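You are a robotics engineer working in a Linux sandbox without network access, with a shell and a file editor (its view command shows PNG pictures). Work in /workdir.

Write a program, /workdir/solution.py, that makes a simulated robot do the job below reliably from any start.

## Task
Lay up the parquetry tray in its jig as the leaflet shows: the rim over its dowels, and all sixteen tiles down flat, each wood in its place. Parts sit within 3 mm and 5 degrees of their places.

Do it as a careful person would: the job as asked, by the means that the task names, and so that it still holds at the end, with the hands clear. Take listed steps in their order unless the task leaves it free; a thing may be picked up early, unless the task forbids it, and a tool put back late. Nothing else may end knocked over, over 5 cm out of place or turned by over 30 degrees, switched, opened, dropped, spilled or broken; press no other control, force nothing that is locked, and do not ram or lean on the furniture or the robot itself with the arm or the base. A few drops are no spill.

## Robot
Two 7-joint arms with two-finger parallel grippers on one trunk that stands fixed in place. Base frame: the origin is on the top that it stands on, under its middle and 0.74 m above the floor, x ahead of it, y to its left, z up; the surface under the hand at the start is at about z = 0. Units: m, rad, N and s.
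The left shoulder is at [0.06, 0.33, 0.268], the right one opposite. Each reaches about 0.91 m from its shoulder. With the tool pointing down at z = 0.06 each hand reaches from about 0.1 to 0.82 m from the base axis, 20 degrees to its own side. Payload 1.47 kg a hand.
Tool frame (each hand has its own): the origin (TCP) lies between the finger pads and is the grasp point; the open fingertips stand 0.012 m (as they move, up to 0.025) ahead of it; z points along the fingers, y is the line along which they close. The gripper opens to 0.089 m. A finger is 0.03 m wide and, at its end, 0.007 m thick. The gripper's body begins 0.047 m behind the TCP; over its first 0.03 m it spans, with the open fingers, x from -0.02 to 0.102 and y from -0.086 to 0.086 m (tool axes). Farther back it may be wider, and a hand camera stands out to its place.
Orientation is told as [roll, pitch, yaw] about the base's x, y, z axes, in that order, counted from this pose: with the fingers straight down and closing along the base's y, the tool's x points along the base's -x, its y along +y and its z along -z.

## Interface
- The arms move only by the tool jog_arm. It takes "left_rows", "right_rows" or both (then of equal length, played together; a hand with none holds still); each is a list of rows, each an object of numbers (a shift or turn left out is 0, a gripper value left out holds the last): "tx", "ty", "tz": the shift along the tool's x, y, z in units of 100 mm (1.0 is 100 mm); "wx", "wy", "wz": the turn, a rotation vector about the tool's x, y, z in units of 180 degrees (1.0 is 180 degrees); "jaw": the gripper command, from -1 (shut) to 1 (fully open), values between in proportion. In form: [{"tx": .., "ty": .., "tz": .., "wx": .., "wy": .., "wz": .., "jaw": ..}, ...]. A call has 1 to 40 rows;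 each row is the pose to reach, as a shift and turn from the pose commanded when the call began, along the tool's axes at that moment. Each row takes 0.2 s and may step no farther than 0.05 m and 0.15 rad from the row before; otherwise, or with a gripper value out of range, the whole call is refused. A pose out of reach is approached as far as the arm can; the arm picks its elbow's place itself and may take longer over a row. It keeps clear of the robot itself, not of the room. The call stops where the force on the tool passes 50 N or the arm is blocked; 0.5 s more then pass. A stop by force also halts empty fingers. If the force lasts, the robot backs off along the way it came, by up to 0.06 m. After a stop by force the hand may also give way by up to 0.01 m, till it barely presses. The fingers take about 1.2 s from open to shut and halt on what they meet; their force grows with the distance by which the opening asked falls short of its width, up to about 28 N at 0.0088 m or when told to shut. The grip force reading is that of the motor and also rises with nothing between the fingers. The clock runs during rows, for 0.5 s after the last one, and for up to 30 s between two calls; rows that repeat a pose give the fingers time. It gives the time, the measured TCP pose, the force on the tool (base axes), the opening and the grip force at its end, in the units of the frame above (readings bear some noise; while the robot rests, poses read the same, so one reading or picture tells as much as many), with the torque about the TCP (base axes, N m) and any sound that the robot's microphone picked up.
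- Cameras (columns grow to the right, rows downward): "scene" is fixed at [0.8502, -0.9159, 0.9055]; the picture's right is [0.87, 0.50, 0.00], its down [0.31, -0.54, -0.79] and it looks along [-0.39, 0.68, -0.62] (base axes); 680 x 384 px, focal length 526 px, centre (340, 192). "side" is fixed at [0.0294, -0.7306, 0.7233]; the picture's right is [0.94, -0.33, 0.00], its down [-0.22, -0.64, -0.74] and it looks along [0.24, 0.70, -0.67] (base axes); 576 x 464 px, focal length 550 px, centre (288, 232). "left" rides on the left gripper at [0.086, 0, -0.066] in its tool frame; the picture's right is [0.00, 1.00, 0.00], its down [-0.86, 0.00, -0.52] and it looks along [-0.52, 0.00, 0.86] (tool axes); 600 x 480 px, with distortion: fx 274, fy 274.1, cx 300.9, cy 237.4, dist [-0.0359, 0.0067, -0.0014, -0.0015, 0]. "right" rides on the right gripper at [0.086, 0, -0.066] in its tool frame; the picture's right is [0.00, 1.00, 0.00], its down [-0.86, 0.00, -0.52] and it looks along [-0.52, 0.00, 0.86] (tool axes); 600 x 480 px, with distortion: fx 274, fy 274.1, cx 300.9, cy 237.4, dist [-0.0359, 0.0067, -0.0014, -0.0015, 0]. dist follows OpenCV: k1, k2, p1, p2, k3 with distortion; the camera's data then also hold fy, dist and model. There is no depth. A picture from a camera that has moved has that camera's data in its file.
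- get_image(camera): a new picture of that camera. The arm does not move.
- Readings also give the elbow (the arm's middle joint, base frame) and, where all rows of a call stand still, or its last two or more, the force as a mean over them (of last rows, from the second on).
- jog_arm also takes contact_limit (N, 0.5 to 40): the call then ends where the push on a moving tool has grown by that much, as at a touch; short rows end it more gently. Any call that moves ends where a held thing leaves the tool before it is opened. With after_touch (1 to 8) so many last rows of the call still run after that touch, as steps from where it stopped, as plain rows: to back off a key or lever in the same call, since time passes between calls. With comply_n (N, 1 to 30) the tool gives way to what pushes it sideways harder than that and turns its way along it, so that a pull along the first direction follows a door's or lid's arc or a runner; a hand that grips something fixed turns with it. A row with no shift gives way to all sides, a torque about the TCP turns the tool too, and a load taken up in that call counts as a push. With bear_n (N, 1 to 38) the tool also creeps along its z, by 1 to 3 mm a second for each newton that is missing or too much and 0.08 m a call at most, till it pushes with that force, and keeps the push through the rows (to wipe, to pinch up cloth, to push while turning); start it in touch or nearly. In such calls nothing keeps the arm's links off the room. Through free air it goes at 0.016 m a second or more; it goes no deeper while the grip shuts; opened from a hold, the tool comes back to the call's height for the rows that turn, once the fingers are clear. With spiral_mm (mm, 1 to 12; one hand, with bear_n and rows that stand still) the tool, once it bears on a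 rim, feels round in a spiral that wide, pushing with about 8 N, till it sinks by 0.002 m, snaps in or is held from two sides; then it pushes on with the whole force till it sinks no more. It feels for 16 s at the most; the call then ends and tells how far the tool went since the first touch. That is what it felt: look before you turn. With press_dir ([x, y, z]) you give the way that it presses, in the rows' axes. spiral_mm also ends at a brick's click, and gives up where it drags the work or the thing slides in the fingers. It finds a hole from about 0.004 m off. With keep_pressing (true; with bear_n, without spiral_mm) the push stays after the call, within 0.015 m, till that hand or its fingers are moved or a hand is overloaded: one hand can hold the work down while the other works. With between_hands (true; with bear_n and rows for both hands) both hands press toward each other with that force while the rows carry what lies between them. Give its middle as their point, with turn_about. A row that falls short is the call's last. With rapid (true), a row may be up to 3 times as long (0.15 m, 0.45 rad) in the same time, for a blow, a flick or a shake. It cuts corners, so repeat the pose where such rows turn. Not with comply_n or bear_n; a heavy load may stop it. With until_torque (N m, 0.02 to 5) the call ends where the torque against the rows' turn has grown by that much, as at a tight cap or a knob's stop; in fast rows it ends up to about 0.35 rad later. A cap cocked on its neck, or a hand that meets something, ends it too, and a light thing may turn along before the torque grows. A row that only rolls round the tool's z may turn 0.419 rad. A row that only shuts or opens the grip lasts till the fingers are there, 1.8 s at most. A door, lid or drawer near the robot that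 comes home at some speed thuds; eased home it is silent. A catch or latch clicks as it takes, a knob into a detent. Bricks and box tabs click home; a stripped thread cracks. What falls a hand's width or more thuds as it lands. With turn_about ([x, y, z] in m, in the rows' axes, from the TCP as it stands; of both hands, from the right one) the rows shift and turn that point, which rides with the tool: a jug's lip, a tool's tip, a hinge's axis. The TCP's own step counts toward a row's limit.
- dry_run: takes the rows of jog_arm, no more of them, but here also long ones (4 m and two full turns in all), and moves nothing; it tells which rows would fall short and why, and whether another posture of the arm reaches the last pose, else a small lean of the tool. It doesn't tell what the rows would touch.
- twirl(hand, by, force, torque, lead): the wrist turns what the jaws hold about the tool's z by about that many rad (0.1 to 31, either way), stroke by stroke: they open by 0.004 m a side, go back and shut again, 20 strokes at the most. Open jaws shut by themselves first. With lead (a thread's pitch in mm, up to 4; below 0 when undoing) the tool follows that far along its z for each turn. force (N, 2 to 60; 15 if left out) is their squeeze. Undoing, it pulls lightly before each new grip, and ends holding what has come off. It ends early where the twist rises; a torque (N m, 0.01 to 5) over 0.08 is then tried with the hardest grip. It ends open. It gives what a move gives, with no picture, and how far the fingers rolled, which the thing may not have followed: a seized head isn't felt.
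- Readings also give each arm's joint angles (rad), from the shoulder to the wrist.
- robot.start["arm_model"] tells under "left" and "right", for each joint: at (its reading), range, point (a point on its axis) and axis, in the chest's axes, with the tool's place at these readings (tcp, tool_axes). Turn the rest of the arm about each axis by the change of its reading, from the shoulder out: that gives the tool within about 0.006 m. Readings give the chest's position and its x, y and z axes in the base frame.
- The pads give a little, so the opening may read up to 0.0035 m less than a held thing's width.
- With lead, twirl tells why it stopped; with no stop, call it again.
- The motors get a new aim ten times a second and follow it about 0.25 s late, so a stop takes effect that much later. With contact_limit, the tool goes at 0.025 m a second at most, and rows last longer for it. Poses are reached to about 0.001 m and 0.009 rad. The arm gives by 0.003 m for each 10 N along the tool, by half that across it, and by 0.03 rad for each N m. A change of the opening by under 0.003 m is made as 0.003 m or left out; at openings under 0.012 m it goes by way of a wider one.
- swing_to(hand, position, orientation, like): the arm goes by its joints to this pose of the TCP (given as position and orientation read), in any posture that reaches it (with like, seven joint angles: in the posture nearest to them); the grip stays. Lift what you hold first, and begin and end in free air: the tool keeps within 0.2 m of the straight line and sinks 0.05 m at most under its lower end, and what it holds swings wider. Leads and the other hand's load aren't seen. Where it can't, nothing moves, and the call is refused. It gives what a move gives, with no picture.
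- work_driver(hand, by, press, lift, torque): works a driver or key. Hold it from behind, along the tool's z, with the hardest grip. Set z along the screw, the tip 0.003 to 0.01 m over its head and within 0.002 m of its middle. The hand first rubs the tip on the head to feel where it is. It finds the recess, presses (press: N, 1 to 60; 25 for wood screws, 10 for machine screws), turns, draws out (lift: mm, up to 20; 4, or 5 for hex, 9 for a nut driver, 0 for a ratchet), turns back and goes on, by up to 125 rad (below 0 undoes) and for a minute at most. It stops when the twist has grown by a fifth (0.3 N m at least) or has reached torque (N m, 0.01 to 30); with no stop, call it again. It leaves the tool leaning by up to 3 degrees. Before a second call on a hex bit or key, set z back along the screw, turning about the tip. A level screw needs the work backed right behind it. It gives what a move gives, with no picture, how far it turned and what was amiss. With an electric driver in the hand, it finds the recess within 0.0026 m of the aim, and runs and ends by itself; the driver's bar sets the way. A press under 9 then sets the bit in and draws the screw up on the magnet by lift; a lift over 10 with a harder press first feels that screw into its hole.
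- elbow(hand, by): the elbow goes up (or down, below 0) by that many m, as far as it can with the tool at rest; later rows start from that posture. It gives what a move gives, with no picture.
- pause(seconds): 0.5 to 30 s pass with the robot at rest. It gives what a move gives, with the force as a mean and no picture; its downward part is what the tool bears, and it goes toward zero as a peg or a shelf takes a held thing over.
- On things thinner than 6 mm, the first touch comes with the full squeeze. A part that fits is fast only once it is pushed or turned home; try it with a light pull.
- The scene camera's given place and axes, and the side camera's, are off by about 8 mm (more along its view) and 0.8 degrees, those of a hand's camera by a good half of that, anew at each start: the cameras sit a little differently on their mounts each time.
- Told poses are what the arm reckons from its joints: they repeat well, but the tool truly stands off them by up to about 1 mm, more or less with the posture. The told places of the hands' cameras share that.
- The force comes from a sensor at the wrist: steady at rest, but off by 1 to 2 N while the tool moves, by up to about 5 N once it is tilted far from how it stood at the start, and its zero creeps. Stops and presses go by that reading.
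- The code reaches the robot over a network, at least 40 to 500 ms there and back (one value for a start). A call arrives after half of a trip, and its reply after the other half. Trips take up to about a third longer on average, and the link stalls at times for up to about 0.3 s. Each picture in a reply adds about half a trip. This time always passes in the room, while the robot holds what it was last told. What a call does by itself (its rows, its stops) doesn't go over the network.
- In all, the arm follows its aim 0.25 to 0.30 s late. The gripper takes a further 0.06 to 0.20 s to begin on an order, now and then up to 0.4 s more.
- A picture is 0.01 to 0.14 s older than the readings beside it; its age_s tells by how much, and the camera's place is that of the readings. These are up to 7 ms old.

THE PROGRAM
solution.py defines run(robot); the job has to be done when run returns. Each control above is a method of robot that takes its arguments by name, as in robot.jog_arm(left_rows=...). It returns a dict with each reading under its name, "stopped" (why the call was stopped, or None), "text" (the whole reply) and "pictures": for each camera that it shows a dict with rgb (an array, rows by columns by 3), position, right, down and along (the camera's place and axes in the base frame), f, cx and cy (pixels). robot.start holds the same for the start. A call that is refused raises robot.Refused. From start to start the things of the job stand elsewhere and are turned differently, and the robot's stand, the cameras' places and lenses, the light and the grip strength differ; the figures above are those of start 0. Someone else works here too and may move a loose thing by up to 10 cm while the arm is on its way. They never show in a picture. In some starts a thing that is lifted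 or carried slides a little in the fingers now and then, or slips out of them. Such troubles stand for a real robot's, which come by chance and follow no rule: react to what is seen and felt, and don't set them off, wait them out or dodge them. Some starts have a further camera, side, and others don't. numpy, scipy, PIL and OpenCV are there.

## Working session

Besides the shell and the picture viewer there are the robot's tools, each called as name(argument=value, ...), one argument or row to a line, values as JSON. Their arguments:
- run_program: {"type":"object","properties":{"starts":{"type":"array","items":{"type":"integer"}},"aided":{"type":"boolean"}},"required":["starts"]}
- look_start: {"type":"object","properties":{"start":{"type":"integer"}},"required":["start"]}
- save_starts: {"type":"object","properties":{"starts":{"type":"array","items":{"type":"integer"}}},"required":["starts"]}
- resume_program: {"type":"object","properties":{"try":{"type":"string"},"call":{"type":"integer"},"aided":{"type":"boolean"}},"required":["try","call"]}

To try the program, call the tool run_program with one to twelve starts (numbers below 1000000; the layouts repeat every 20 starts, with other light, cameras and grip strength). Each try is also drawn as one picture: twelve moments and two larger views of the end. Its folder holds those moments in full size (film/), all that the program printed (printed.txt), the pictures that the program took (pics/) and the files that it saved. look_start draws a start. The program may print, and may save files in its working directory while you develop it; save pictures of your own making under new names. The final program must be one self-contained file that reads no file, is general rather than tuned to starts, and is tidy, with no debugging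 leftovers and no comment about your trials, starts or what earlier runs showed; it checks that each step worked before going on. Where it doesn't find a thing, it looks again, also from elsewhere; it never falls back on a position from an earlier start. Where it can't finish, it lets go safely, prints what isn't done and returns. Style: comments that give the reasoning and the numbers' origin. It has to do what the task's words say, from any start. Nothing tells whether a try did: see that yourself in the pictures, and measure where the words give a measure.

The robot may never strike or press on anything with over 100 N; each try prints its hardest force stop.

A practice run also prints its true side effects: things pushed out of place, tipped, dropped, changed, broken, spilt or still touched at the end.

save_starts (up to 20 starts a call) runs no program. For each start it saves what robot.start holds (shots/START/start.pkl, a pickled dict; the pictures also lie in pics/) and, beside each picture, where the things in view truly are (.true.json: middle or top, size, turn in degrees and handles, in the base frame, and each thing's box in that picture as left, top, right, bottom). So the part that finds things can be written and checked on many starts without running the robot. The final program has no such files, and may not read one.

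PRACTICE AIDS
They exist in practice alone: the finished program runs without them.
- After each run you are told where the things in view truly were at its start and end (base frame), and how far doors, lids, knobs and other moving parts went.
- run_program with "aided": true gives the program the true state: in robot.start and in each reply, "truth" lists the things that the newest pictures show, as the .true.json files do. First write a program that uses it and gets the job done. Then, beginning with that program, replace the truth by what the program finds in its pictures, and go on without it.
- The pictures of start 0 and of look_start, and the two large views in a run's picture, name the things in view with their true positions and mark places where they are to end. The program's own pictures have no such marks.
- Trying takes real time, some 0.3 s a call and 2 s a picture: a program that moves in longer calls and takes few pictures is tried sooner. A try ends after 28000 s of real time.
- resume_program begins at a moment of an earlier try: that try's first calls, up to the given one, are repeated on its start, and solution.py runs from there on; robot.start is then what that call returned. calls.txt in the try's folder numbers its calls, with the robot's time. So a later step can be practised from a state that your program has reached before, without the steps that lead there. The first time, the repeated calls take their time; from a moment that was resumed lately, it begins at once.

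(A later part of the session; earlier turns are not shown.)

```bash
cd /workdir && sed -n 421,860p solution.py
```

```text
        self.arm, self.tool, self.fingers = arm, arm.pose, finger_prisms(arm.gap)
        self.image = cv2.GaussianBlur(picture['rgb'].astype(np.float32), (0, 0), 0.7)
        self.focal = np.array([picture['f'], picture.get('fy', picture['f'])])
        self.centre = np.array([picture['cx'], picture['cy']])
        self.distortion = picture.get('dist', np.zeros(5))

    @property
    def camera(self):
        return self.tool @ self.arm.mount

    def project(self, points):
        points = apply(inverse(self.camera), points)
        depth = np.maximum(points[..., 2], 1 * MM)
        x, y = np.clip(points[..., 0] / depth, -2, 2), np.clip(points[..., 1] / depth, -2, 2)
        k1, k2, p1, p2, k3 = self.distortion
        r = x * x + y * y
        scale = 1 + r * (k1 + r * (k2 + r * k3))
        return self.centre + self.focal * np.stack(
            [x * scale + 2 * p1 * x * y + p2 * (r + 2 * x * x),
             y * scale + 2 * p2 * x * y + p1 * (r + 2 * y * y)], -1)

    def sample(self, pixels):
        """The colours at an (n, m, 2) array of pixels."""
        return cv2.remap(self.image, pixels.astype(np.float32), None, cv2.INTER_LINEAR,
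                         borderMode=cv2.BORDER_REPLICATE)

    def shows(self, points, others=()):
        """Which points lie in the picture, hidden by neither the fingers nor other parts."""
        pixels = self.project(points)
        shown = ((pixels > 5) & (pixels < (self.image.shape[1] - 5, HAND_ROW))).all(1)
        in_tool = apply(inverse(self.tool), points)
        for finger in self.fingers:
            shown &= ~finger.hides(self.arm.mount[:3, 3], in_tool, 1.5 * MM)
        for other in others:
            shown &= ~other.hides(self.camera[:3, 3], points)
        return shown

    def edge_errors(self, part, others, window, play=0.0):
        """Compare the part's edges with the picture's, looking `window` pixels to each side.
        A crease counts as met within `play`: from close by, its chamfer shows as a band.

        Returns the edge points, the change of their errors per metre that they move, the
        errors in pixels, and their weights (zero where the picture has no edge)."""
        points, tangents, weights = part.edge_points(self.camera[:3, 3], 3.5 / self.focal[0])
        shown = self.shows(points, [other for other in others if other is not part])
        points, tangents, weights = points[shown], tangents[shown], weights[shown]
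        if not len(points):
            return points, points, weights, weights
        pixels = self.project(points)
        slopes = (self.project(points[:, None] + 1e-4 * np.eye(3)) - pixels[:, None]) / 1e-4
        along = unit((slopes * tangents[:, :, None]).sum(1))
        across = np.c_[-along[:, 1], along[:, 0]]
        offsets = np.arange(-window - 1, window + 1.1, 0.5)
        lines = pixels[:, None] + offsets[:, None] * across[:, None]
        colours = sum(self.sample(lines + k * along[:, None]) for k in (-1, 0, 1)) / 3
        steps = np.linalg.norm(colours[:, 2:] - colours[:, :-2], axis=2)
        before, step, after, offsets = steps[:, :-2], steps[:, 1:-1], steps[:, 2:], offsets[2:-2]
        # Of the peaks, a strong and near one is the likeliest; a parabola gives its middle.
        merit = np.sqrt(step) * np.exp(-0.5 * (offsets / window) ** 2)
        merit *= (step > before) & (step >= after) & (step > EDGE_STEP)
        best = np.arange(len(points)), merit.argmax(1)
        bend = np.minimum(before - 2 * step + after, -1e-6)[best]
        found = offsets[best[1]] + 0.25 * np.clip((before - after)[best] / bend, -1, 1)
        slopes = (slopes * across[:, None]).sum(2)
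        band = play * (weights < 1) * np.linalg.norm(slopes, axis=1)
        weights = weights * np.minimum(step[best] / 15, 1) * (merit[best] > 0)
        slopes[abs(found) < band] = 0
        return points, slopes, np.clip(found, -band, band) - found, weights

    def off_colour(self, colours, wood):
        """By how many spreads colours differ from a wood's. Where a bright picture clips a
        channel, that is taken to fit in with the blue, which is the last to clip."""
        logs = np.log((colours + 4) / (self.arm.table + 4)) - WOODS[wood]
        blue = np.where(colours > CLIPPED, np.maximum(logs, 0), logs)[..., 2:]
        logs = np.where(colours > CLIPPED, np.maximum(logs, blue), logs)
        look = np.concatenate([logs.mean(-1, keepdims=True), logs[..., :1] - logs[..., 1:]], -1)
        return np.linalg.norm(look / WOOD_SPREAD, axis=-1)

    def woods_of(self, tile, others):
        """The wood whose colour a tile's upper face has, then any that comes about as near;
        none if the face is hidden or like no wood."""
        spots = np.vstack([circle((0, 0), radius * MM) * (1.5, 1) for radius in (5, 10, 14)])
        spots = apply(tile.pose, np.c_[spots, np.full(len(spots), TILE_HEIGHT)])
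        spots = spots[self.shows(spots, [other for other in others if other is not tile])]
        if len(spots) < 9:
            return []
        colour = np.median(self.sample(self.project(spots)[None])[0], 0)
        ranks = sorted((self.off_colour(colour, wood), wood) for wood in WOODS)
        return [wood for off, wood in ranks if off < min(ranks[0][0] + 1, 7)]


def twist_slopes(pose, points, slopes):
    """How edge errors change as the points shift and turn with the given frame."""
    slopes = slopes @ pose[:3, :3]
    return np.c_[slopes, np.cross(apply(inverse(pose), points), slopes)]


def robust_step(jacobian, errors, weights, value, spread, window):
    """One Gauss-Newton step that discounts stray edges and trusts zero within `spread`."""
    prior, step = np.asarray(spread, float) ** -2, np.zeros(len(value))
    for _ in range(6):
        trust = 2 * weights / (1 + ((errors + jacobian @ step) / (0.45 * window)) ** 2) ** 2
        step = -np.linalg.solve(jacobian.T @ (trust[:, None] * jacobian) + np.diag(prior),
                                jacobian.T @ (trust * errors) + prior * value)
    return step


def matched(errors, weights):
    """The share of the expected edge points that the picture bears out."""
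    return np.sum((weights > 0) & (abs(errors) < 1.2)) / max(len(errors), 12)


FIXED = 1e-6
LYING = (0.01, 0.01, FIXED, FIXED, FIXED, 0.2)      # a part can only shift and turn on its base
FALLEN = (0.005, 0.005, 0.005, 0.2, 0.2, 0.2)


def fit(part, views, others, spread=LYING, windows=(7, 5, 4, 3, 2, 2), about=None, play=0.0):
    """Move a part till its edges lie on those of the pictures; return how well they do.
    `spread` is how far it may shift and turn, in the frame `about` (else in its own)."""
    about = part.pose if about is None else about
    relative, twist = inverse(about) @ part.pose, np.zeros(6)
    for window in windows:
        points, slopes, errors, weights = map(np.concatenate, zip(
            *(view.edge_errors(part, others, window, play) for view in views)))
        twist += robust_step(twist_slopes(about @ nudge(twist), points, slopes), errors, weights,
                             twist, spread, window)
        part.pose = about @ nudge(twist) @ relative
    return matched(errors, weights)


def best_fit(part, starts, views, others, **options):
    """Fit a part from each of several starts, given in its own frame, and keep the best."""
    fits = []
    for part.pose in [part.pose @ start for start in starts]:
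        fits.append((fit(part, views, others, **options), part.pose))
    quality, part.pose = max(fits, key=lambda result: result[0])
    return quality


def fit_in_tray(part, views, tray, rings=0):
    """A neighbour's edge lies within a few pixels of a laid part's own, and may catch the fit.
    While the match is poor, the search goes on outward by so many rings of 5 mm."""
    home, windows = part.pose, (4, 3, 2, 2)
    starts = [flat()] + [flat(*spot) for spot in circle((0, 0), 2 * MM, 6)]
    best = best_fit(part, starts, views, tray, windows=windows), part.pose
    for ring in range(1, rings + 1):
        if best[0] < 0.8:
            starts = [flat(*spot, yaw=turn * DEG) for turn in (-8, 0, 8)
                      for spot in circle((0, 0), ring * 5 * MM, 6 * ring)]
            part.pose = home
            quality = best_fit(part, starts, views, tray, windows=(6,) + windows)
            if quality > best[0] + 0.1:
                best = quality, part.pose
    part.pose = best[1]
    return best[0]


def calibrate(arm, jig, views):
    """Find the camera's true mount, and the jig's pose, from views taken all round it.

    The spreads follow the task's figures: a camera sits up to about 10 mm and 0.8 degrees
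    off its given place, and a told pose is off by a few tenths of a millimetre. The error
    is largest along the view, so the search starts from five places along it."""
    spread = np.r_[[5 * MM] * 2, 10 * MM, [15e-3] * 3, LYING,
                   ([0.3 * MM] * 3 + [1e-3] * 3) * len(views)]
    start, told, results = jig.pose, [view.tool for view in views], []

    def assume(value):
        arm.mount, jig.pose = MOUNT @ nudge(value[:6]), start @ nudge(value[6:12])
        for view, pose, error in zip(views, told, value[12:].reshape(-1, 6)):
            view.tool = pose @ nudge(error)
    for along in np.arange(-2, 3) * 7 * MM:
        value = np.r_[0, 0, along, np.zeros(len(spread) - 3)]
        for window in (14, 12, 10, 8, 6, 5, 3, 2, 2):
            assume(value)
            blocks = []
            for i, view in enumerate(views):
                points, slopes, errors, weights = view.edge_errors(jig, (), window)
                jacobian = np.zeros((len(points), len(value)))
                jacobian[:, :6] = -twist_slopes(view.camera, points, slopes)
                jacobian[:, 6:12] = twist_slopes(jig.pose, points, slopes)
                jacobian[:, 12 + 6 * i:18 + 6 * i] = -twist_slopes(view.tool, points, slopes)
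                blocks.append((jacobian, errors, weights))
            jacobian, errors, weights = map(np.concatenate, zip(*blocks))
            value += robust_step(jacobian, errors, weights, value, spread, window)
        results.append((matched(errors, weights), value))
    quality, value = max(results, key=lambda result: result[0])
    assume(value)
    return quality


# A plan of the table, as far as the arms reach: rows run along x, columns along y.
CELL = 2.5 * MM
CORNER = np.array([-0.15, -1.0])
GRID = np.stack(np.meshgrid(CORNER[0] + CELL * np.arange(380), CORNER[1] + CELL * np.arange(800),
                            [0.0], indexing='ij'), -1)[:, :, 0]


def blueness(colours):
    return np.log((colours[..., 2] + 8) / (colours[..., 0] + 8))


def table_colour(views):
    """The table is blue, and fills most of what the survey sees within 0.35 m."""
    colours = []
    for view in views:
        points = GRID[::4, ::4].reshape(-1, 3)
        points = points[np.linalg.norm(points[:, :2] - view.camera[:2, 3], axis=1) < 0.35]
        colours.append(view.sample(view.project(points[view.shows(points)])[None])[0])
    colours = np.vstack(colours)
    return np.median(colours[blueness(colours) > np.median(blueness(colours))], 0)


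def footprints(view, height):
    """The plan as one view has it: 1 where something of that height stands, -1 on bare
    table, 0 where it can't tell.

    A thing stands on a cell only if the cell's whole column is seen against something that
    isn't table. That takes the slanting view out of the things' outlines."""
    covered = blueness(view.image) < 0.5 * blueness(view.arm.table) - 0.04
    signs = np.where(covered, 1, -1).astype(np.float32)
    signs[HAND_ROW:] = 0
    for finger in view.fingers:
        pixels = view.project(apply(view.tool, np.vstack([finger.start, finger.end])))
        hull = cv2.convexHull(pixels.astype(np.int32))
        cv2.fillConvexPoly(signs, hull, 0)
        cv2.polylines(signs, [hull], True, 0, 9)
    plan = np.zeros(GRID.shape[:2], np.float32)
    # Farther off than 55 degrees from straight down, things hide too much of each other.
    near = np.linalg.norm(GRID[..., :2] - view.camera[:2, 3], axis=-1) < 1.43 * view.camera[2, 3]
    rows, columns = np.flatnonzero(near.any(1)), np.flatnonzero(near.any(0))
    window = np.s_[rows[0]:rows[-1] + 1, columns[0]:columns[-1] + 1]
    plan[window] = near[window] * np.min([
        cv2.remap(signs, view.project(GRID[window] + z * UP).astype(np.float32), None,
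                  cv2.INTER_LINEAR) for z in (1 * MM, height / 2, height - 1 * MM)], 0)
    return plan


def merged_plan(views, height):
    plans = [footprints(view, height) for view in views]
    return sum(plans) / np.maximum(sum(plan != 0 for plan in plans), 1)


def paint(outlines, pose, grow=0.0, shape=GRID.shape[:2], corner=CORNER):
    """A mask of the outlines at that pose, on cells counted from `corner`."""
    mask = np.zeros(shape, np.uint8)
    for outline in outlines:
        points = np.asarray(outline) @ pose[:2, :2].T + pose[:2, 3]
        cells = np.round(16 * (points - corner)[:, ::-1] / CELL).astype(np.int32)
        cv2.fillConvexPoly(mask, cells, 1, shift=4)
    return cv2.distanceTransform(1 - mask, cv2.DIST_L2, 3) <= grow / CELL


def search(plan, outlines, yaws, least, ignored=()):
    """Poses, best first, where the outlines are covered and a band of table lies round them.
    A perfect match scores 1; half of the band covered, or of the outlines bare, scores 0.5."""
    half = int(max(np.linalg.norm(outline, axis=1).max() for outline in outlines) / CELL) + 5
    shape, corner = (2 * half + 1,) * 2, -half * CELL
    x, y, width, height = cv2.boundingRect((plan > 0).astype(np.uint8))
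    if not width:
        return []
    x, y = max(x - 8, 0), max(y - 8, 0)
    plan = plan[y:y + height + 16, x:x + width + 16]
    best, best_yaw = np.full(plan.shape, -1.0), np.zeros(plan.shape)
    for yaw in yaws:
        turn = flat(yaw=yaw)
        inside = paint(outlines, turn, 0, shape, corner)
        band = paint(outlines, turn, 8 * MM, shape, corner) & ~inside
        band &= ~paint(ignored, turn, 4 * MM, shape, corner)
        kernel = (inside / inside.sum() - band / band.sum()).astype(np.float32) / 2
        score = cv2.filter2D(plan, -1, kernel, borderType=cv2.BORDER_CONSTANT)
        best_yaw[score > best], best = yaw, np.maximum(score, best)
    found = []
    while best.max() > least:
        row, column = np.unravel_index(best.argmax(), best.shape)
        place = CORNER + CELL * np.array([row + y, column + x])
        found.append((best[row, column], flat(*place, yaw=best_yaw[row, column])))
        cv2.circle(best, (int(column), int(row)), int(0.035 / CELL), -1, -1)
    return found


def lookup(image, pixels):
    """An image's values at the nearest pixels; beyond its edge, those of the edge."""
    columns, rows = np.moveaxis(np.round(pixels).astype(int), -1, 0)
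    return image[np.clip(rows, 0, image.shape[0] - 1), np.clip(columns, 0, image.shape[1] - 1)]


def on_plan(plan, points):
    """A plan's values under these points."""
    return lookup(plan, (points[..., 1::-1] - CORNER[::-1]) / CELL)


class StraySearch:
    """Finds a part that has fallen, however it came to lie. Random poses are set down on what
    is known to be there, and those that agree best with the pictures are improved."""

    RANDOM = np.random.default_rng(0)

    def __init__(self, lost, views, others):
        self.lost, self.views, self.others = lost, views, others
        self.middle = lost.body().mean(0)
        self.face_a, self.face_b = (np.vstack([getattr(prism, name) for prism in lost.prisms])
                                    for name in ('face_a', 'face_b'))
        # Things are drawn 3 mm smaller, so that a part lying against one isn't lifted onto it.
        self.ground = np.zeros(GRID.shape[:2])
        for other in others:
            for prism in other.prisms if other.tilt < 4 * DEG else ():
                mask = cv2.erode(paint([prism.outline], other.pose).astype(np.uint8), None)
                self.ground = np.maximum(self.ground, mask * (other.pose[2, 3] + prism.top))
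        self.wood, self.field = [], []
        for view in views:
            inside = np.zeros(view.image.shape[:2], bool)
            inside[1:HAND_ROW, 1:-1] = True
            offs = {wood: view.off_colour(view.image, wood) for wood in WOODS}
            wood = np.clip(2 - offs[lost.wood] / 3, 0, 1)
            wood *= np.clip(2 + np.min(list(offs.values()), 0) - offs[lost.wood], 0, 1)
            self.wood.append(np.where(inside, wood, 0.3))
            # An edge as a complex number with twice its angle, so that both flanks add up.
            dx, dy = (cv2.Sobel(view.image, -1, *order) / 4 for order in ((1, 0), (0, 1)))
            field = ((dx + 1j * dy) ** 2).sum(2)
            field *= inside / (abs(field) + (2.5 * EDGE_STEP) ** 2)
            # The upper edges of what is known to be there are no evidence.
            known = np.zeros(field.shape, np.uint8)
            for other in others:
                for prism in other.prisms if other.kind != 'leaflet' else ():
                    top = np.c_[prism.outline, np.full(len(prism.outline), prism.top)]
                    pixels = view.project(apply(other.pose, top))
                    cv2.polylines(known, [np.round(pixels).astype(np.int32)], True, 1, 6)
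            self.field.append(field * (1 - known))

    def placed(self, points, poses):
        return points @ np.swapaxes(poses[:, :3, :3], 1, 2) + poses[:, None, :3, 3]

    def poses(self, spots, turns):
        """The poses with the part's middle over these spots, turned so and set down."""
        poses = np.tile(np.eye(4), (len(spots), 1, 1))
        poses[:, :3, :3] = turns.as_matrix()
        poses[:, :2, 3] = spots - turns.apply(self.middle)[:, :2]
        skin = self.placed(self.lost.skin, poses)
        poses[:, 2, 3] = (on_plan(self.ground, skin) - skin[..., 2]).max(1)
        return poses

    def colour(self, poses):
        points = self.placed(self.lost.body(), poses)
        return np.mean([lookup(wood, view.project(points)).mean(1)
                        for view, wood in zip(self.views, self.wood)], 0)

    def scores(self, poses, blur):
        edges = self.lost.edges
        points, total, length = self.placed(edges.reshape(-1, 3), poses), 0, 1e-9
        for view, field in zip(self.views, self.field):
            field = blur * (cv2.GaussianBlur(field.real, (0, 0), blur)
                            + 1j * cv2.GaussianBlur(field.imag, (0, 0), blur))
            eyes = ((view.camera[:3, 3] - poses[:, :3, 3])[:, None] @ poses[:, :3, :3])
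            sight = eyes - edges[:, 0]
            shown = np.maximum((sight * self.face_a).sum(2), (sight * self.face_b).sum(2)) > 0
            pixels = view.project(points).reshape(len(poses), -1, 4, 2)
            span = (pixels[:, :, -1] - pixels[:, :, 0]) @ (1, 1j) + 1e-9
            weight = shown * np.sqrt(abs(span))
            agreement = -(lookup(field, pixels).mean(2) * (abs(span) / span) ** 2).real
            total, length = total + (weight * agreement).sum(1), length + weight.sum(1)
        return total / length + 0.4 * self.colour(poses)

    def guesses(self, centre, count):
        """Spots within 0.15 m of the centre, and turns. Half lie level. Tiles spin as they
        fall; the long parts mostly keep their heading, but a rail may roll onto any face."""
        random, kind = self.RANDOM, self.lost.kind
        spots = centre[:2, 3] + random.uniform(-0.15, 0.15, (count, 2))
        spins = np.pi if kind == 'tile' else random.choice((0.5, 0.5, 0.5, np.pi), count)
        yaws = random.normal(yaw_of(self.lost.pose), spins, count)
        rolls = random.integers(4 if kind == 'rail' else 1, size=count) * np.pi / 2
        tilts = random.choice((0, 0, 0, 0.15, 0.3, 0.7), (count, 1)) * (1, 1, 0)
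        tilts *= random.normal(size=(count, 3)) * (1 if kind == 'tile' else 0.4)
        return spots, (Rotation.from_rotvec(tilts)
                       * Rotation.from_euler('ZX', np.c_[yaws, rolls]))

    def improved(self, poses, blur, shift, turn, tries=24):
        """Each pose, or the best of some random changes to it; and the scores."""
        count = len(poses)
        sizes = self.RANDOM.normal(size=(count, tries, 5)) * self.RANDOM.random((count, tries, 1))
        sizes[:, 0] = 0
        sizes, poses = sizes.reshape(-1, 5), np.repeat(poses, tries, 0)
        poses = self.poses(self.placed(self.middle[None], poses)[:, 0, :2] + shift * sizes[:, :2],
                           Rotation.from_rotvec(turn * sizes[:, 2:])
                           * Rotation.from_matrix(poses[:, :3, :3]))
        scores = self.scores(poses, blur).reshape(count, tries)
        return poses[np.arange(count) * tries + scores.argmax(1)], scores.max(1)

    def find(self, centre, likely, misses):
        """The part as it lies now, or None. The `likely` poses are tried in any case. Where a
        hand has missed it before, more evidence is asked for."""
        poses, turn = [], 0.3 if self.lost.kind == 'tile' else 0.12
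        for _ in range(16):
            guesses = self.poses(*self.guesses(centre, 20000))
            guesses = guesses[np.argsort(-self.colour(guesses))[:5000]]
            poses.extend(guesses[np.argsort(-self.scores(guesses, 4))[:30]])
        poses = np.array(poses)
        for blur, keep in ((4, 400), (3, 300), (3, 200), (2, 150), (2, 150), (1.5, 150)):
            poses, scores = self.improved(poses, blur, 2 * MM * blur, turn * blur / 4)
            poses = poses[np.argsort(-scores)[:keep]]
        # The best few of each cluster are fitted to the edges.
        starts, found = [], []
        for pose in poses:
            if len(starts) < 15 and sum(apart(pose, start) < 15 * MM for start in starts) < 4:
                starts.append(pose)
        for start in starts + list(likely):
            part = Part(self.lost.kind, start, self.lost.wood)
            quality = fit(part, self.views, self.others, FALLEN, (4, 3, 2, 2))
            colour = self.colour(part.pose[None])[0]
            solid = np.vstack([part.skin] + [part.body() * (1, 1, level) for level in (0, 1, 2)])
            # It can't lie inside something else. But it may have pushed things aside as it fell,
            # so a very good match is doubted only where one of its own like lies.
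            room = clearance(apply(part.pose, solid), [
                other for other in self.others if min(quality, colour) < 0.85
                or (other.kind, other.wood) == (part.kind, part.wood)])
            least = 0.55 + 0.12 * sum(apart(part.pose, miss) < 10 * MM for miss in misses)
            if min(quality, colour) > least and room > -3.5 * MM:
                found.append((-quality - colour / 2, part))
        return self.righted(cheapest(found)[1]) if found else None

    def righted(self, part):
        """A part looks the same turned over. Of the two poses, take that with the top upward,
        or for a rail on its side that with the heading that it had."""
        if (part.pose[:3, 0] @ self.lost.pose[:3, 0] if part.on_its_side else part.pose[2, 2]) < 0:
            over = (np.pi, 0, 0) if part.kind == 'end' else (0, np.pi, 0)
            part.pose = part.pose @ nudge([0, 0, HEIGHT[part.kind], *over])
        return part


# ------------------------------------------------------------------------------ the arms

FULL_GAP = 88.7 * MM
DOWN = np.diag([1.0, -1.0, -1.0])       # the tool pointing down, its camera toward +x
TRAVEL_Z = 0.095    # TCP height at which a held part clears the rim and dowels by 20 mm
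TOUCH = 4.0         # N: well above the sensor's 1 to 2 N of error in motion
CLEAR_Z = 0.06      # nothing that the hand carries goes lower while it travels
# Near 180 degrees of twist the last joint reaches its end and the arm contorts.
TWIST_LIMIT = 145 * DEG
# How near to its shoulder's axis the wrist comes, with the elbow at its end, by its height;
```

```bash
cd /workdir && sed -n 861,1280p solution.py
```

```text
# and how far. It lies behind the TCP, so a leaning hand gets nearer than an upright one.
WRIST_HEIGHTS, NEAREST, FARTHEST, WRIST_BEHIND = (0.19, 0.26), (0.226, 0.184), 0.71, 0.22
# The robot keeps each hand this far from the axes of its own arm's base and of the post
# between the arms, and this far from that of the other arm's base.
OWN_BASE, OTHER_BASE = 0.085, 0.175

# A part in the fingers: the tool's pose on it and its width between them, and the pose and
# the opening with which it can be put down again.
Hold = collections.namedtuple('Hold', 'part grip width spot opening')


class Trouble(Exception):
    """A step did not work out; it may be tried again from a fresh look."""


@functools.lru_cache
def hand_points(gap):
    """Points on the lower surfaces of the fingers, their links, the body and the camera."""
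    tip, half = tip_ahead(gap), gap / 2
    # A finger ends in a plate 7 mm thick; 7.7 mm behind its tip a block makes it 13 mm.
    layers = [(0.015, half, tip), (0.015, half + 0.0035, tip), (0.015, half + 0.007, tip),
              (0.012, half + 0.013, tip - 0.0077), (0.016, half + 0.03, tip - 0.035)]
    points = [(x, side * y, z) for width, y, z in layers for side in (1, -1)
              for x in np.linspace(-width, width, 7)]
    # The plate's narrow sides face downward too when the hand leans.
    points += [(x, side * y, tip - back * MM) for x in (-0.015, 0.015) for side in (1, -1)
               for y in (half, half + 0.007) for back in (6, 12, 18, 24)]
    points += [(x, y, -0.047) for x in (-0.02, 0, 0.02)
               for y in np.linspace(-half - 0.045, half + 0.045, 9)]
    points += [(x, y, -0.047) for x in np.linspace(0.04, 0.102, 5) for y in (-0.03, 0, 0.03)]
    return np.array(points)


def tool_over(spot, heading, lean, gap):
    """The tool's pose with its fingertips over a spot, their lowest corner at the spot's height.
    It leans about the line along which it closes, so that the pads stay upright. Then only
    their low corners bear, about 10 mm from their middle; those are put over the spot."""
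    back = 10 * MM * np.clip(lean / (17 * DEG), -1, 1)
    return (flat(*spot, heading) @ nudge([-back, 0, 15 * MM * abs(np.sin(lean)), 0, lean, 0])
            @ frame((0, 0, tip_ahead(gap)), DOWN))


def width_across(part, grip):
    """A rail on its side is held between its top and its underside."""
    return HEIGHT[part.kind] if abs(grip[2, 1]) > 0.7 else WIDTH[part.kind]


def hover(pose, height=TRAVEL_Z):
    return shifted(pose, z=max(height - pose[2, 3], 0))


class Arm:
    def __init__(self, robot, name):
        self.robot, self.name = robot, name
        self.side = 1 if name == 'left' else -1
        self.shoulder, self.other_shoulder = (
            np.add(robot.start['arm_model'][side]['point'][0], robot.start['chest position'])[:2]
            for side in ('left', 'right')[::self.side])
        self.mount, self.table, self.held, self.parked = MOUNT, None, None, False
        self.failed = []    # poses at which something went wrong; others are then preferred
        self.read(robot.start)
        self.aim, self.readings, self.arrived, self.touched = self.pose, 1, True, False

    def call(self, control, **arguments):
        try:
            return getattr(self.robot, control)(**arguments)
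        except self.robot.Refused as refusal:
            raise Trouble(str(refusal)) from refusal

    def read(self, reply):
        turn = Rotation.from_euler('xyz', reply[self.name + '_orientation']).as_matrix()
        self.pose = frame(reply[self.name + '_position'], turn @ np.diag([-1.0, 1.0, -1.0]))
        self.gap = reply[self.name + '_finger_gap']
        self.joints = reply[self.name + '_joint angles']
        if self.held:
            self.held.part.pose = self.pose @ inverse(self.held.grip)

    def look(self):
        return View(self.call('get_image', camera=self.name)['pictures'][self.name], self)

    def extent(self):
        """Points on the hand and on what it holds, in the tool frame. A long part that slides
        and tips in the fingers hangs some 15 mm lower."""
        points = [hand_points(FULL_GAP)]
        if self.held:
            load = apply(inverse(self.held.grip), self.held.part.corners)
            points += [load, load + (0, 0, 15 * MM * (self.held.part.kind != 'tile'))]
        return np.vstack(points)

    # Poses are planned round the shoulder, where they part into what each joint does:
    # (bearing, radius, height, sideways tilt, lean of the wrist outward, twist).

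    def polar(self, pose):
        x, y = pose[:2, 3] - self.shoulder
        bearing = np.arctan2(y, x)
        turn = Rotation.from_matrix(flat(yaw=-bearing)[:3, :3] @ pose[:3, :3] @ DOWN)
        return np.r_[bearing, np.hypot(x, y), pose[2, 3], turn.as_euler('XYZ')]

    def at(self, bearing, radius, height, tilt=0.0, lean=0.0, twist=0.0):
        turn = Rotation.from_euler('XYZ', (tilt, lean, twist)).as_matrix() @ DOWN
        return flat(*self.shoulder, yaw=bearing) @ frame((radius, 0, height), turn)

    def effort(self, pose, gap=0.05):
        """How awkward a pose is for this arm: 0 if easy, infinite if beyond it."""
        wrist = pose[:3, 3] - WRIST_BEHIND * pose[:3, 2]
        x, y = wrist[:2] - self.shoulder
        radius, twist = np.hypot(x, y), wrap(yaw_of(pose) - np.arctan2(y, x))
        folding = radius - np.interp(wrist[2], WRIST_HEIGHTS, NEAREST)
        if abs(twist) > TWIST_LIMIT or folding < 0 or radius > FARTHEST:
            return np.inf
        hand = apply(pose, hand_points(gap))[:, :2]
        own = np.linalg.norm([hand, hand - self.shoulder], axis=2).min() - OWN_BASE
        hand = np.array([pose[:3, 3], apply(pose, MOUNT[:3, 3]), wrist])[:, :2]
        other = np.linalg.norm(hand - self.other_shoulder, axis=1).min() - OTHER_BASE
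        if min(own, other) < 0:
            return np.inf
        failures = sum(unlike(hover(pose, 1), hover(failed, 1)) < 8 * MM for failed in self.failed
                       if apart(pose, failed) < 8 * MM)
        return ((twist / TWIST_LIMIT) ** 4 + ((radius - 0.42) / 0.25) ** 4 + 6 * failures
                + (max(0.045 - folding, 0) + max(0.07 - other, 0) + 8 * max(0.01 - own, 0)) / 0.02)

    def arc(self, start, end, radius=None):
        """Steps from one pose to another round the shoulder, by way of `radius` if given."""
        corners = [self.polar(start), self.polar(end)]
        if radius:
            corners[1:1] = [np.r_[corner[0], min(corner[1], radius), corner[2:]]
                            for corner in corners]
        poses = []
        for a, b in zip(corners, corners[1:]):
            bearing, out, up, tilt, lean, twist = b - a
            shift = np.linalg.norm((bearing * max(a[1], b[1]), out, up))
            turn = np.linalg.norm((bearing + twist, abs(tilt) + abs(lean)))
            count = int(np.ceil(max(shift / 0.045, turn / 0.135, abs(twist) / 0.2)))
            poses += [self.at(*(a + (b - a) * (i + 1) / count)) for i in range(count)]
        return poses or [end]

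    def rows(self, poses, gap=None):
        rows, turn = [], np.zeros(3)
        for pose in poses:
            shift, short = np.split(twist_of(inverse(self.aim) @ pose), 2)
            # Past half a circle, a rotation vector has to go on growing instead of flipping over.
            turn = min((short + laps * 2 * np.pi * unit(short) for laps in (0, -1, 1)),
                       key=lambda vector: np.linalg.norm(vector - turn))
            values = np.r_[shift / 0.1, turn / np.pi].tolist()
            rows.append(dict(zip(('tx', 'ty', 'tz', 'wx', 'wy', 'wz'), values)))
            if gap is not None:
                rows[-1]['jaw'] = float(np.clip(2 * gap / FULL_GAP - 1, -1, 1))
        return {self.name + '_rows': rows}

    def jog(self, poses, gap=None, **options):
        """Play the poses in one call; return why it was stopped, if it was.

        Rows count from the pose last commanded, which isn't told, and the joints settle up to
        1 mm off it. So `aim` keeps to the pose asked for, and drifts only slowly toward the
        readings. A touch or a press leaves it as far along as the tool got; any other stop
        starts it afresh."""
        self.parked = False
        if 'bear_n' in options:
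            options['press_dir'] = (-self.aim[2, :3]).tolist()
        reply = self.call('jog_arm', **self.rows(poses, gap), **options)
        self.read(reply)
        asked, stopped = poses[-1], reply['stopped']
        self.touched = bool(stopped) and "row's line" in stopped
        if self.touched or 'bear_n' in options:
            way = unit(asked[:3, 3] - self.aim[:3, 3]) if self.touched else UP
            asked = shifted(asked, *(way * (way @ (self.pose[:3, 3] - asked[:3, 3]))))
        miss = twist_of(inverse(asked) @ self.pose)
        self.arrived = np.linalg.norm(miss[:3]) < 2.5 * MM and np.linalg.norm(miss[3:]) < 0.03
        if (stopped and not self.touched) or not self.arrived or 'spiral_mm' in options:
            self.aim, self.readings = self.pose, 1
        elif options:
            self.aim = asked
        else:
            self.readings = min(self.readings + 1, 7)
            self.aim = asked @ nudge(miss / self.readings)
        if self.held and (self.gap < self.held.width - 6 * MM or 'left the tool' in str(stopped)):
            self.held = None
            raise Trouble('it slipped out of the fingers')
        if 'contact_limit' in options and not (stopped or self.arrived):
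            # Something gave way slowly enough not to stop the call, yet held the hand back.
            self.touched = 'out of reach' not in reply['text']
        return stopped

    def give_up_at(self, pose, why):
        self.failed.append(pose)
        raise Trouble(why or f'the {self.name} arm fell short')

    def follow(self, poses, gap=None):
        """Go through free air. A call holds 40 rows of up to 0.05 m and 0.15 rad each, and
        turns of under half a circle."""
        while poses:
            poses = [step for start, end in zip([self.aim] + poses, poses)
                     for step in self.line(end, 0.048, start, 0.145)]
            turns = [np.linalg.norm(twist_of(inverse(self.aim) @ pose)[3:]) for pose in poses[:40]]
            count = next((i for i, turn in enumerate(turns) if turn > 2.9), len(turns))
            stopped = self.jog(poses[:count], gap)
            if not stopped and not self.arrived:
                self.raise_elbow()
                stopped = self.jog(self.line(poses[count - 1]), gap)
            if stopped or not self.arrived:
                self.give_up_at(poses[-1], stopped)
            poses = poses[count:]

    def line(self, end, step=0.04, start=None, turn=0.13):
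        start = self.aim if start is None else start
        way = twist_of(inverse(start) @ end)
        count = int(max(np.linalg.norm(way[:3]) / step, np.linalg.norm(way[3:]) / turn)) + 1
        return [start @ nudge(way * (i + 1) / count) for i in range(count)]

    def feel(self, end, limit=TOUCH, step=0.04):
        """Go slowly to a pose; return whether the hand touched something on the way."""
        stopped = self.jog(self.line(end, step), contact_limit=limit)
        if not self.touched and (stopped or not self.arrived):
            self.give_up_at(end, stopped)
        return self.touched

    def reach_in(self, end):
        """Go the last of the way to a pose among things, where nothing is to be met."""
        if self.feel(end):
            self.give_up_at(end, 'the hand met something on its way down')

    def set_gap(self, gap):
        self.jog([self.aim], gap)

    def take(self, part, grip, spot):
        """Shut the fingers on a part, and tell whether they hold it. Asked for 10 mm under its
        width, they squeeze with all their force."""
        width, opening = width_across(part, grip), self.gap
        self.set_gap(width - 10 * MM if part.kind == 'tile' else 0)
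        if width - 4.5 * MM < self.gap < width + 2 * MM:
            self.held = Hold(part, grip, width, spot, opening)
        else:
            self.set_gap(opening)
        return self.held is not None

    def let_go(self, opening):
        self.held = None
        self.set_gap(opening)

    def rise(self, height=TRAVEL_Z):
        """The steps straight up to that height; the first is short, to part gently."""
        if self.aim[2, 3] > height - 2 * MM:
            return []
        first = shifted(self.aim, z=min(6 * MM, height - self.aim[2, 3]))
        return [first] + self.line(shifted(self.aim, z=height - self.aim[2, 3]), start=first)

    def raise_elbow(self):
        """Moves by the tool let the elbow wander sideways, which the third joint shows."""
        if abs(self.joints[2]) > 0.45:
            self.read(self.call('elbow', hand=self.name, by=0.4))
            self.aim, self.readings = self.pose, 1

    def swing_home(self):
        """Go by the joints to the arm's own side, into a posture with the elbow straight up."""
        home = self.home()
        turn = Rotation.from_matrix(home[:3, :3] @ np.diag([-1.0, 1.0, -1.0])).as_euler('xyz')
        self.read(self.call('swing_to', hand=self.name, position=home[:3, 3].tolist(),
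                            orientation=turn.tolist(), like=[-np.pi / 2, -0.3, 0, 2, 0, 1.4, 0]))
        self.aim, self.readings, self.parked = self.pose, 1, True

    def home(self):
        return self.at(self.side * np.pi / 2, 0.42, 0.33)


# ------------------------------------------------------------------------- what is where

class Scene:
    def __init__(self):
        self.jig = self.leaflet = None
        self.loose = []     # the parts that lie about, as last seen
        self.laid = []      # the places that are filled
        self.misses = []    # the poses at which a hand did not find the part that it came for
        self.bare = np.zeros(GRID.shape[:2], bool)      # where the table was last seen free

    def tray(self):
        """The parts laid so far, in the base frame."""
        return [Part(place.kind, self.jig.pose @ place.pose, place.wood) for place in self.laid]

    def things(self, but=None):
        parts = [self.jig, self.leaflet] + self.tray() + self.loose
        return [part for part in parts if part is not None and part is not but]

    def like(self, model):
        """The loose parts of the same kind and wood as a part or a place."""
        return [part for part in self.loose if (part.kind, part.wood) == (model.kind, model.wood)]

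    def short_of(self, model):
        return len(self.like(model)) < sum((place.kind, place.wood) == (model.kind, model.wood)
                                           for place in PLACES if place not in self.laid)

    def forget(self, part):
        self.loose = [other for other in self.loose if other is not part]

    def find_jig(self, plan):
        found = search(plan, SHAPES['jig'][0].outline[None], np.arange(-90, 90, 2) * DEG, 0.55)
        if not found:
            raise Trouble('the jig is not to be seen')
        self.jig = Part('jig', found[0][1])

    def find_leaflet(self, plan, margin):
        """The leaflet stands behind the jig; it is taken as nearer than seen, by the margin."""
        yaws = yaw_of(self.jig.pose) + np.arange(-40, 41) * DEG
        behind = box(0.025, 0.05, -0.3, 0.3)
        found = [pose for _, pose in search(plan, [LEAFLET_STRIP], yaws, 0.55, [behind])
                 if 0.17 < apply(inverse(self.jig.pose), pose[:3, 3])[0] < 0.45]
        if found:
            self.leaflet = Part('leaflet', found[0] @ flat(-margin) @ ON_ITS_SIDE)

    def clear_of_leaflet(self, points):
        return self.leaflet is None or self.leaflet.distance(points) > 0

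    def spot_parts(self, view, plans):
        """The parts that a picture shows lying flat on the table."""
        matches = []
        for kind, yaws, ignored in (('end', np.arange(0, 360, 4), [HANDLE.outline]),
                                    ('rail', np.arange(0, 180, 3), []),
                                    ('tile', np.arange(0, 180, 6), [])):
            if any(place.kind == kind and place not in self.laid for place in PLACES):
                outlines = [prism.outline for prism in SHAPES[kind]]
                matches += [(score, Part(kind, pose, 'oak')) for score, pose in
                            search(plans[HEIGHT[kind]], outlines, yaws * DEG, 0.62, ignored)]
        strays, parts = [part for part in self.loose if part.astray], []
        for score, part in sorted(matches, key=lambda match: -match[0]):
            part.score = score
            if not any(overlap(part, other) for other in strays + parts):
                parts.append(part)
        others, seen = [self.jig] + self.tray() + strays + parts, []
        for part in parts:
            # The outline hardly tells which way a rail's mitres face, nor just where it ends
            # if another lies in line with it; its edges do.
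            starts = [flat(along * MM, yaw=turn) for along in (0, 8, -8, 16, -16)
                      for turn in (0, np.pi)] if part.kind == 'rail' else [flat()]
            quality = best_fit(part, starts, [view], others)
            part.range = np.linalg.norm(view.camera[:3, 3] - part.pose[:3, 3])
            if part.kind == 'tile':
                woods = view.woods_of(part, others)
                part.wood = next((wood for wood in woods if wood in GRAIN), None)
            if quality > 0.72 and part.wood:
                seen.append(part)
        return seen

    def note(self, view):
        """Bring the list of parts that lie flat on the table up to date with a picture."""
        jig = paint(self.jig.outlines[:1], self.jig.pose, 3 * MM)
        plans = {height: footprints(view, height) * ~jig for height in set(HEIGHT.values())}
        known = abs(plans[TILE_HEIGHT]) > 0.5
        self.bare[known] = plans[TILE_HEIGHT][known] < 0
        seen = self.spot_parts(view, plans)
        for old in [part for part in self.loose if not part.astray]:
            twin = next((part for part in seen if part.kind == old.kind and overlap(part, old)),
                        None)
            if twin:
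                seen.remove(twin)
                if twin.range < old.range or apart(twin.pose, old.pose) > 8 * MM:
                    vars(old).update(vars(twin))
            elif np.mean(plans[HEIGHT[old.kind]][paint(old.outlines, old.pose)] < -0.5) > 0.35:
                self.forget(old)
        for part in seen:
            rivals = [old for old in self.loose if overlap(part, old)]
            if all(part.score > old.score for old in rivals):
                self.loose = [old for old in self.loose if old not in rivals] + [part]

    def track(self, views, centre):
        """Follow the parts near a spot, which a falling one may have knocked a little aside."""
        for part in self.loose:
            before = part.pose
            if (not part.astray and apart(before, centre) < 0.2
                    and fit(part, views, self.things(), windows=(11, 9, 7, 5, 4, 3, 2, 2)) < 0.8):
                part.pose = before

    def way_from_under(self, part):
        """If a part lies outside the rim and under a handle, the shift that takes it clear."""
        for end in (laid for laid in self.tray() if laid.kind == 'end'):
            points = apply(inverse(end.pose) @ part.pose, part.skin)
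            under = points[HANDLE.hides(UP, points, 2 * MM)]
            if len(under) and points[:, 0].mean() > HANDLE.outline[:, 0].min():
                return end.pose[:3, 0] * (HANDLE.outline[:, 0].max() + 8 * MM - under[:, 0].min())
        return None

    def free_spots(self, part):
        """Poses on the bare table that leave the fingers 22 mm of room round the part."""
        bare = self.bare.copy()
        for other in self.loose:
            bare &= ~paint(other.outlines, other.pose)
        room = cv2.distanceTransform(bare.astype(np.uint8), cv2.DIST_L2, 3) * CELL
        points = np.vstack([part.corners, part.body((0, 0.3, 0.7))])
        spots = []
        for x, y, _ in GRID[::16, ::16][room[::16, ::16] > 0.04]:
            for yaw in np.arange(0, 360, 45) * DEG if 0.15 < x < 0.6 else ():
                pose = flat(x, y, 0, yaw)
                if on_plan(room, apply(pose, points)).min() > 0.022:
                    spots.append(pose)
        return spots


# ------------------------------------------------------------------------------ planning

APPROACH_ROOM = 14 * MM     # how much wider than a part the fingers open to go round it,
TIGHT_ROOM = 6 * MM         # at the least, where other things stand near,
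RELEASE_ROOM = 4 * MM       # and to let a tile go in the tray
FINGER = 7 * MM             # a fingertip's thickness
# How high over a part's lower face the fingertips hold it. A tile is held by its upper 6 mm, so
# that it can sink between its neighbours till the fingertips are 2.5 mm over them.
TIPS, DEEP_TIPS = 8 * MM, 2.5 * MM
RELEASE_HEIGHT = TILE_HEIGHT + 2.5 * MM - TIPS
LEANS = np.arange(-35, 36, 5) * DEG
# Two hands hold a rail this far to each side of its middle, so that their bodies pass.
HANDOVER_ALONG = 55 * MM


def grips_of(kind, leans=(0,), tips=TIPS):
    """(cost, tool pose on the part) for each way to hold it across two parallel faces."""
    if kind == 'tile':
        spots = [(abs(along) / 0.01, along * np.cos(side), along * np.sin(side), side)
                 for side in (30 * DEG, -30 * DEG) for along in MM * np.array([0, 11, -11])]
    elif kind == 'rail':
        spots = [(abs(along) / 0.02, along, 0, 0) for along in MM * np.array([0, 25, -25, 55, -55])]
    else:
        spots = [(0, *leg_point(side, 62 * MM, RIM_WIDTH / 2), side * 120 * DEG)
                 for side in (1, -1)]
```

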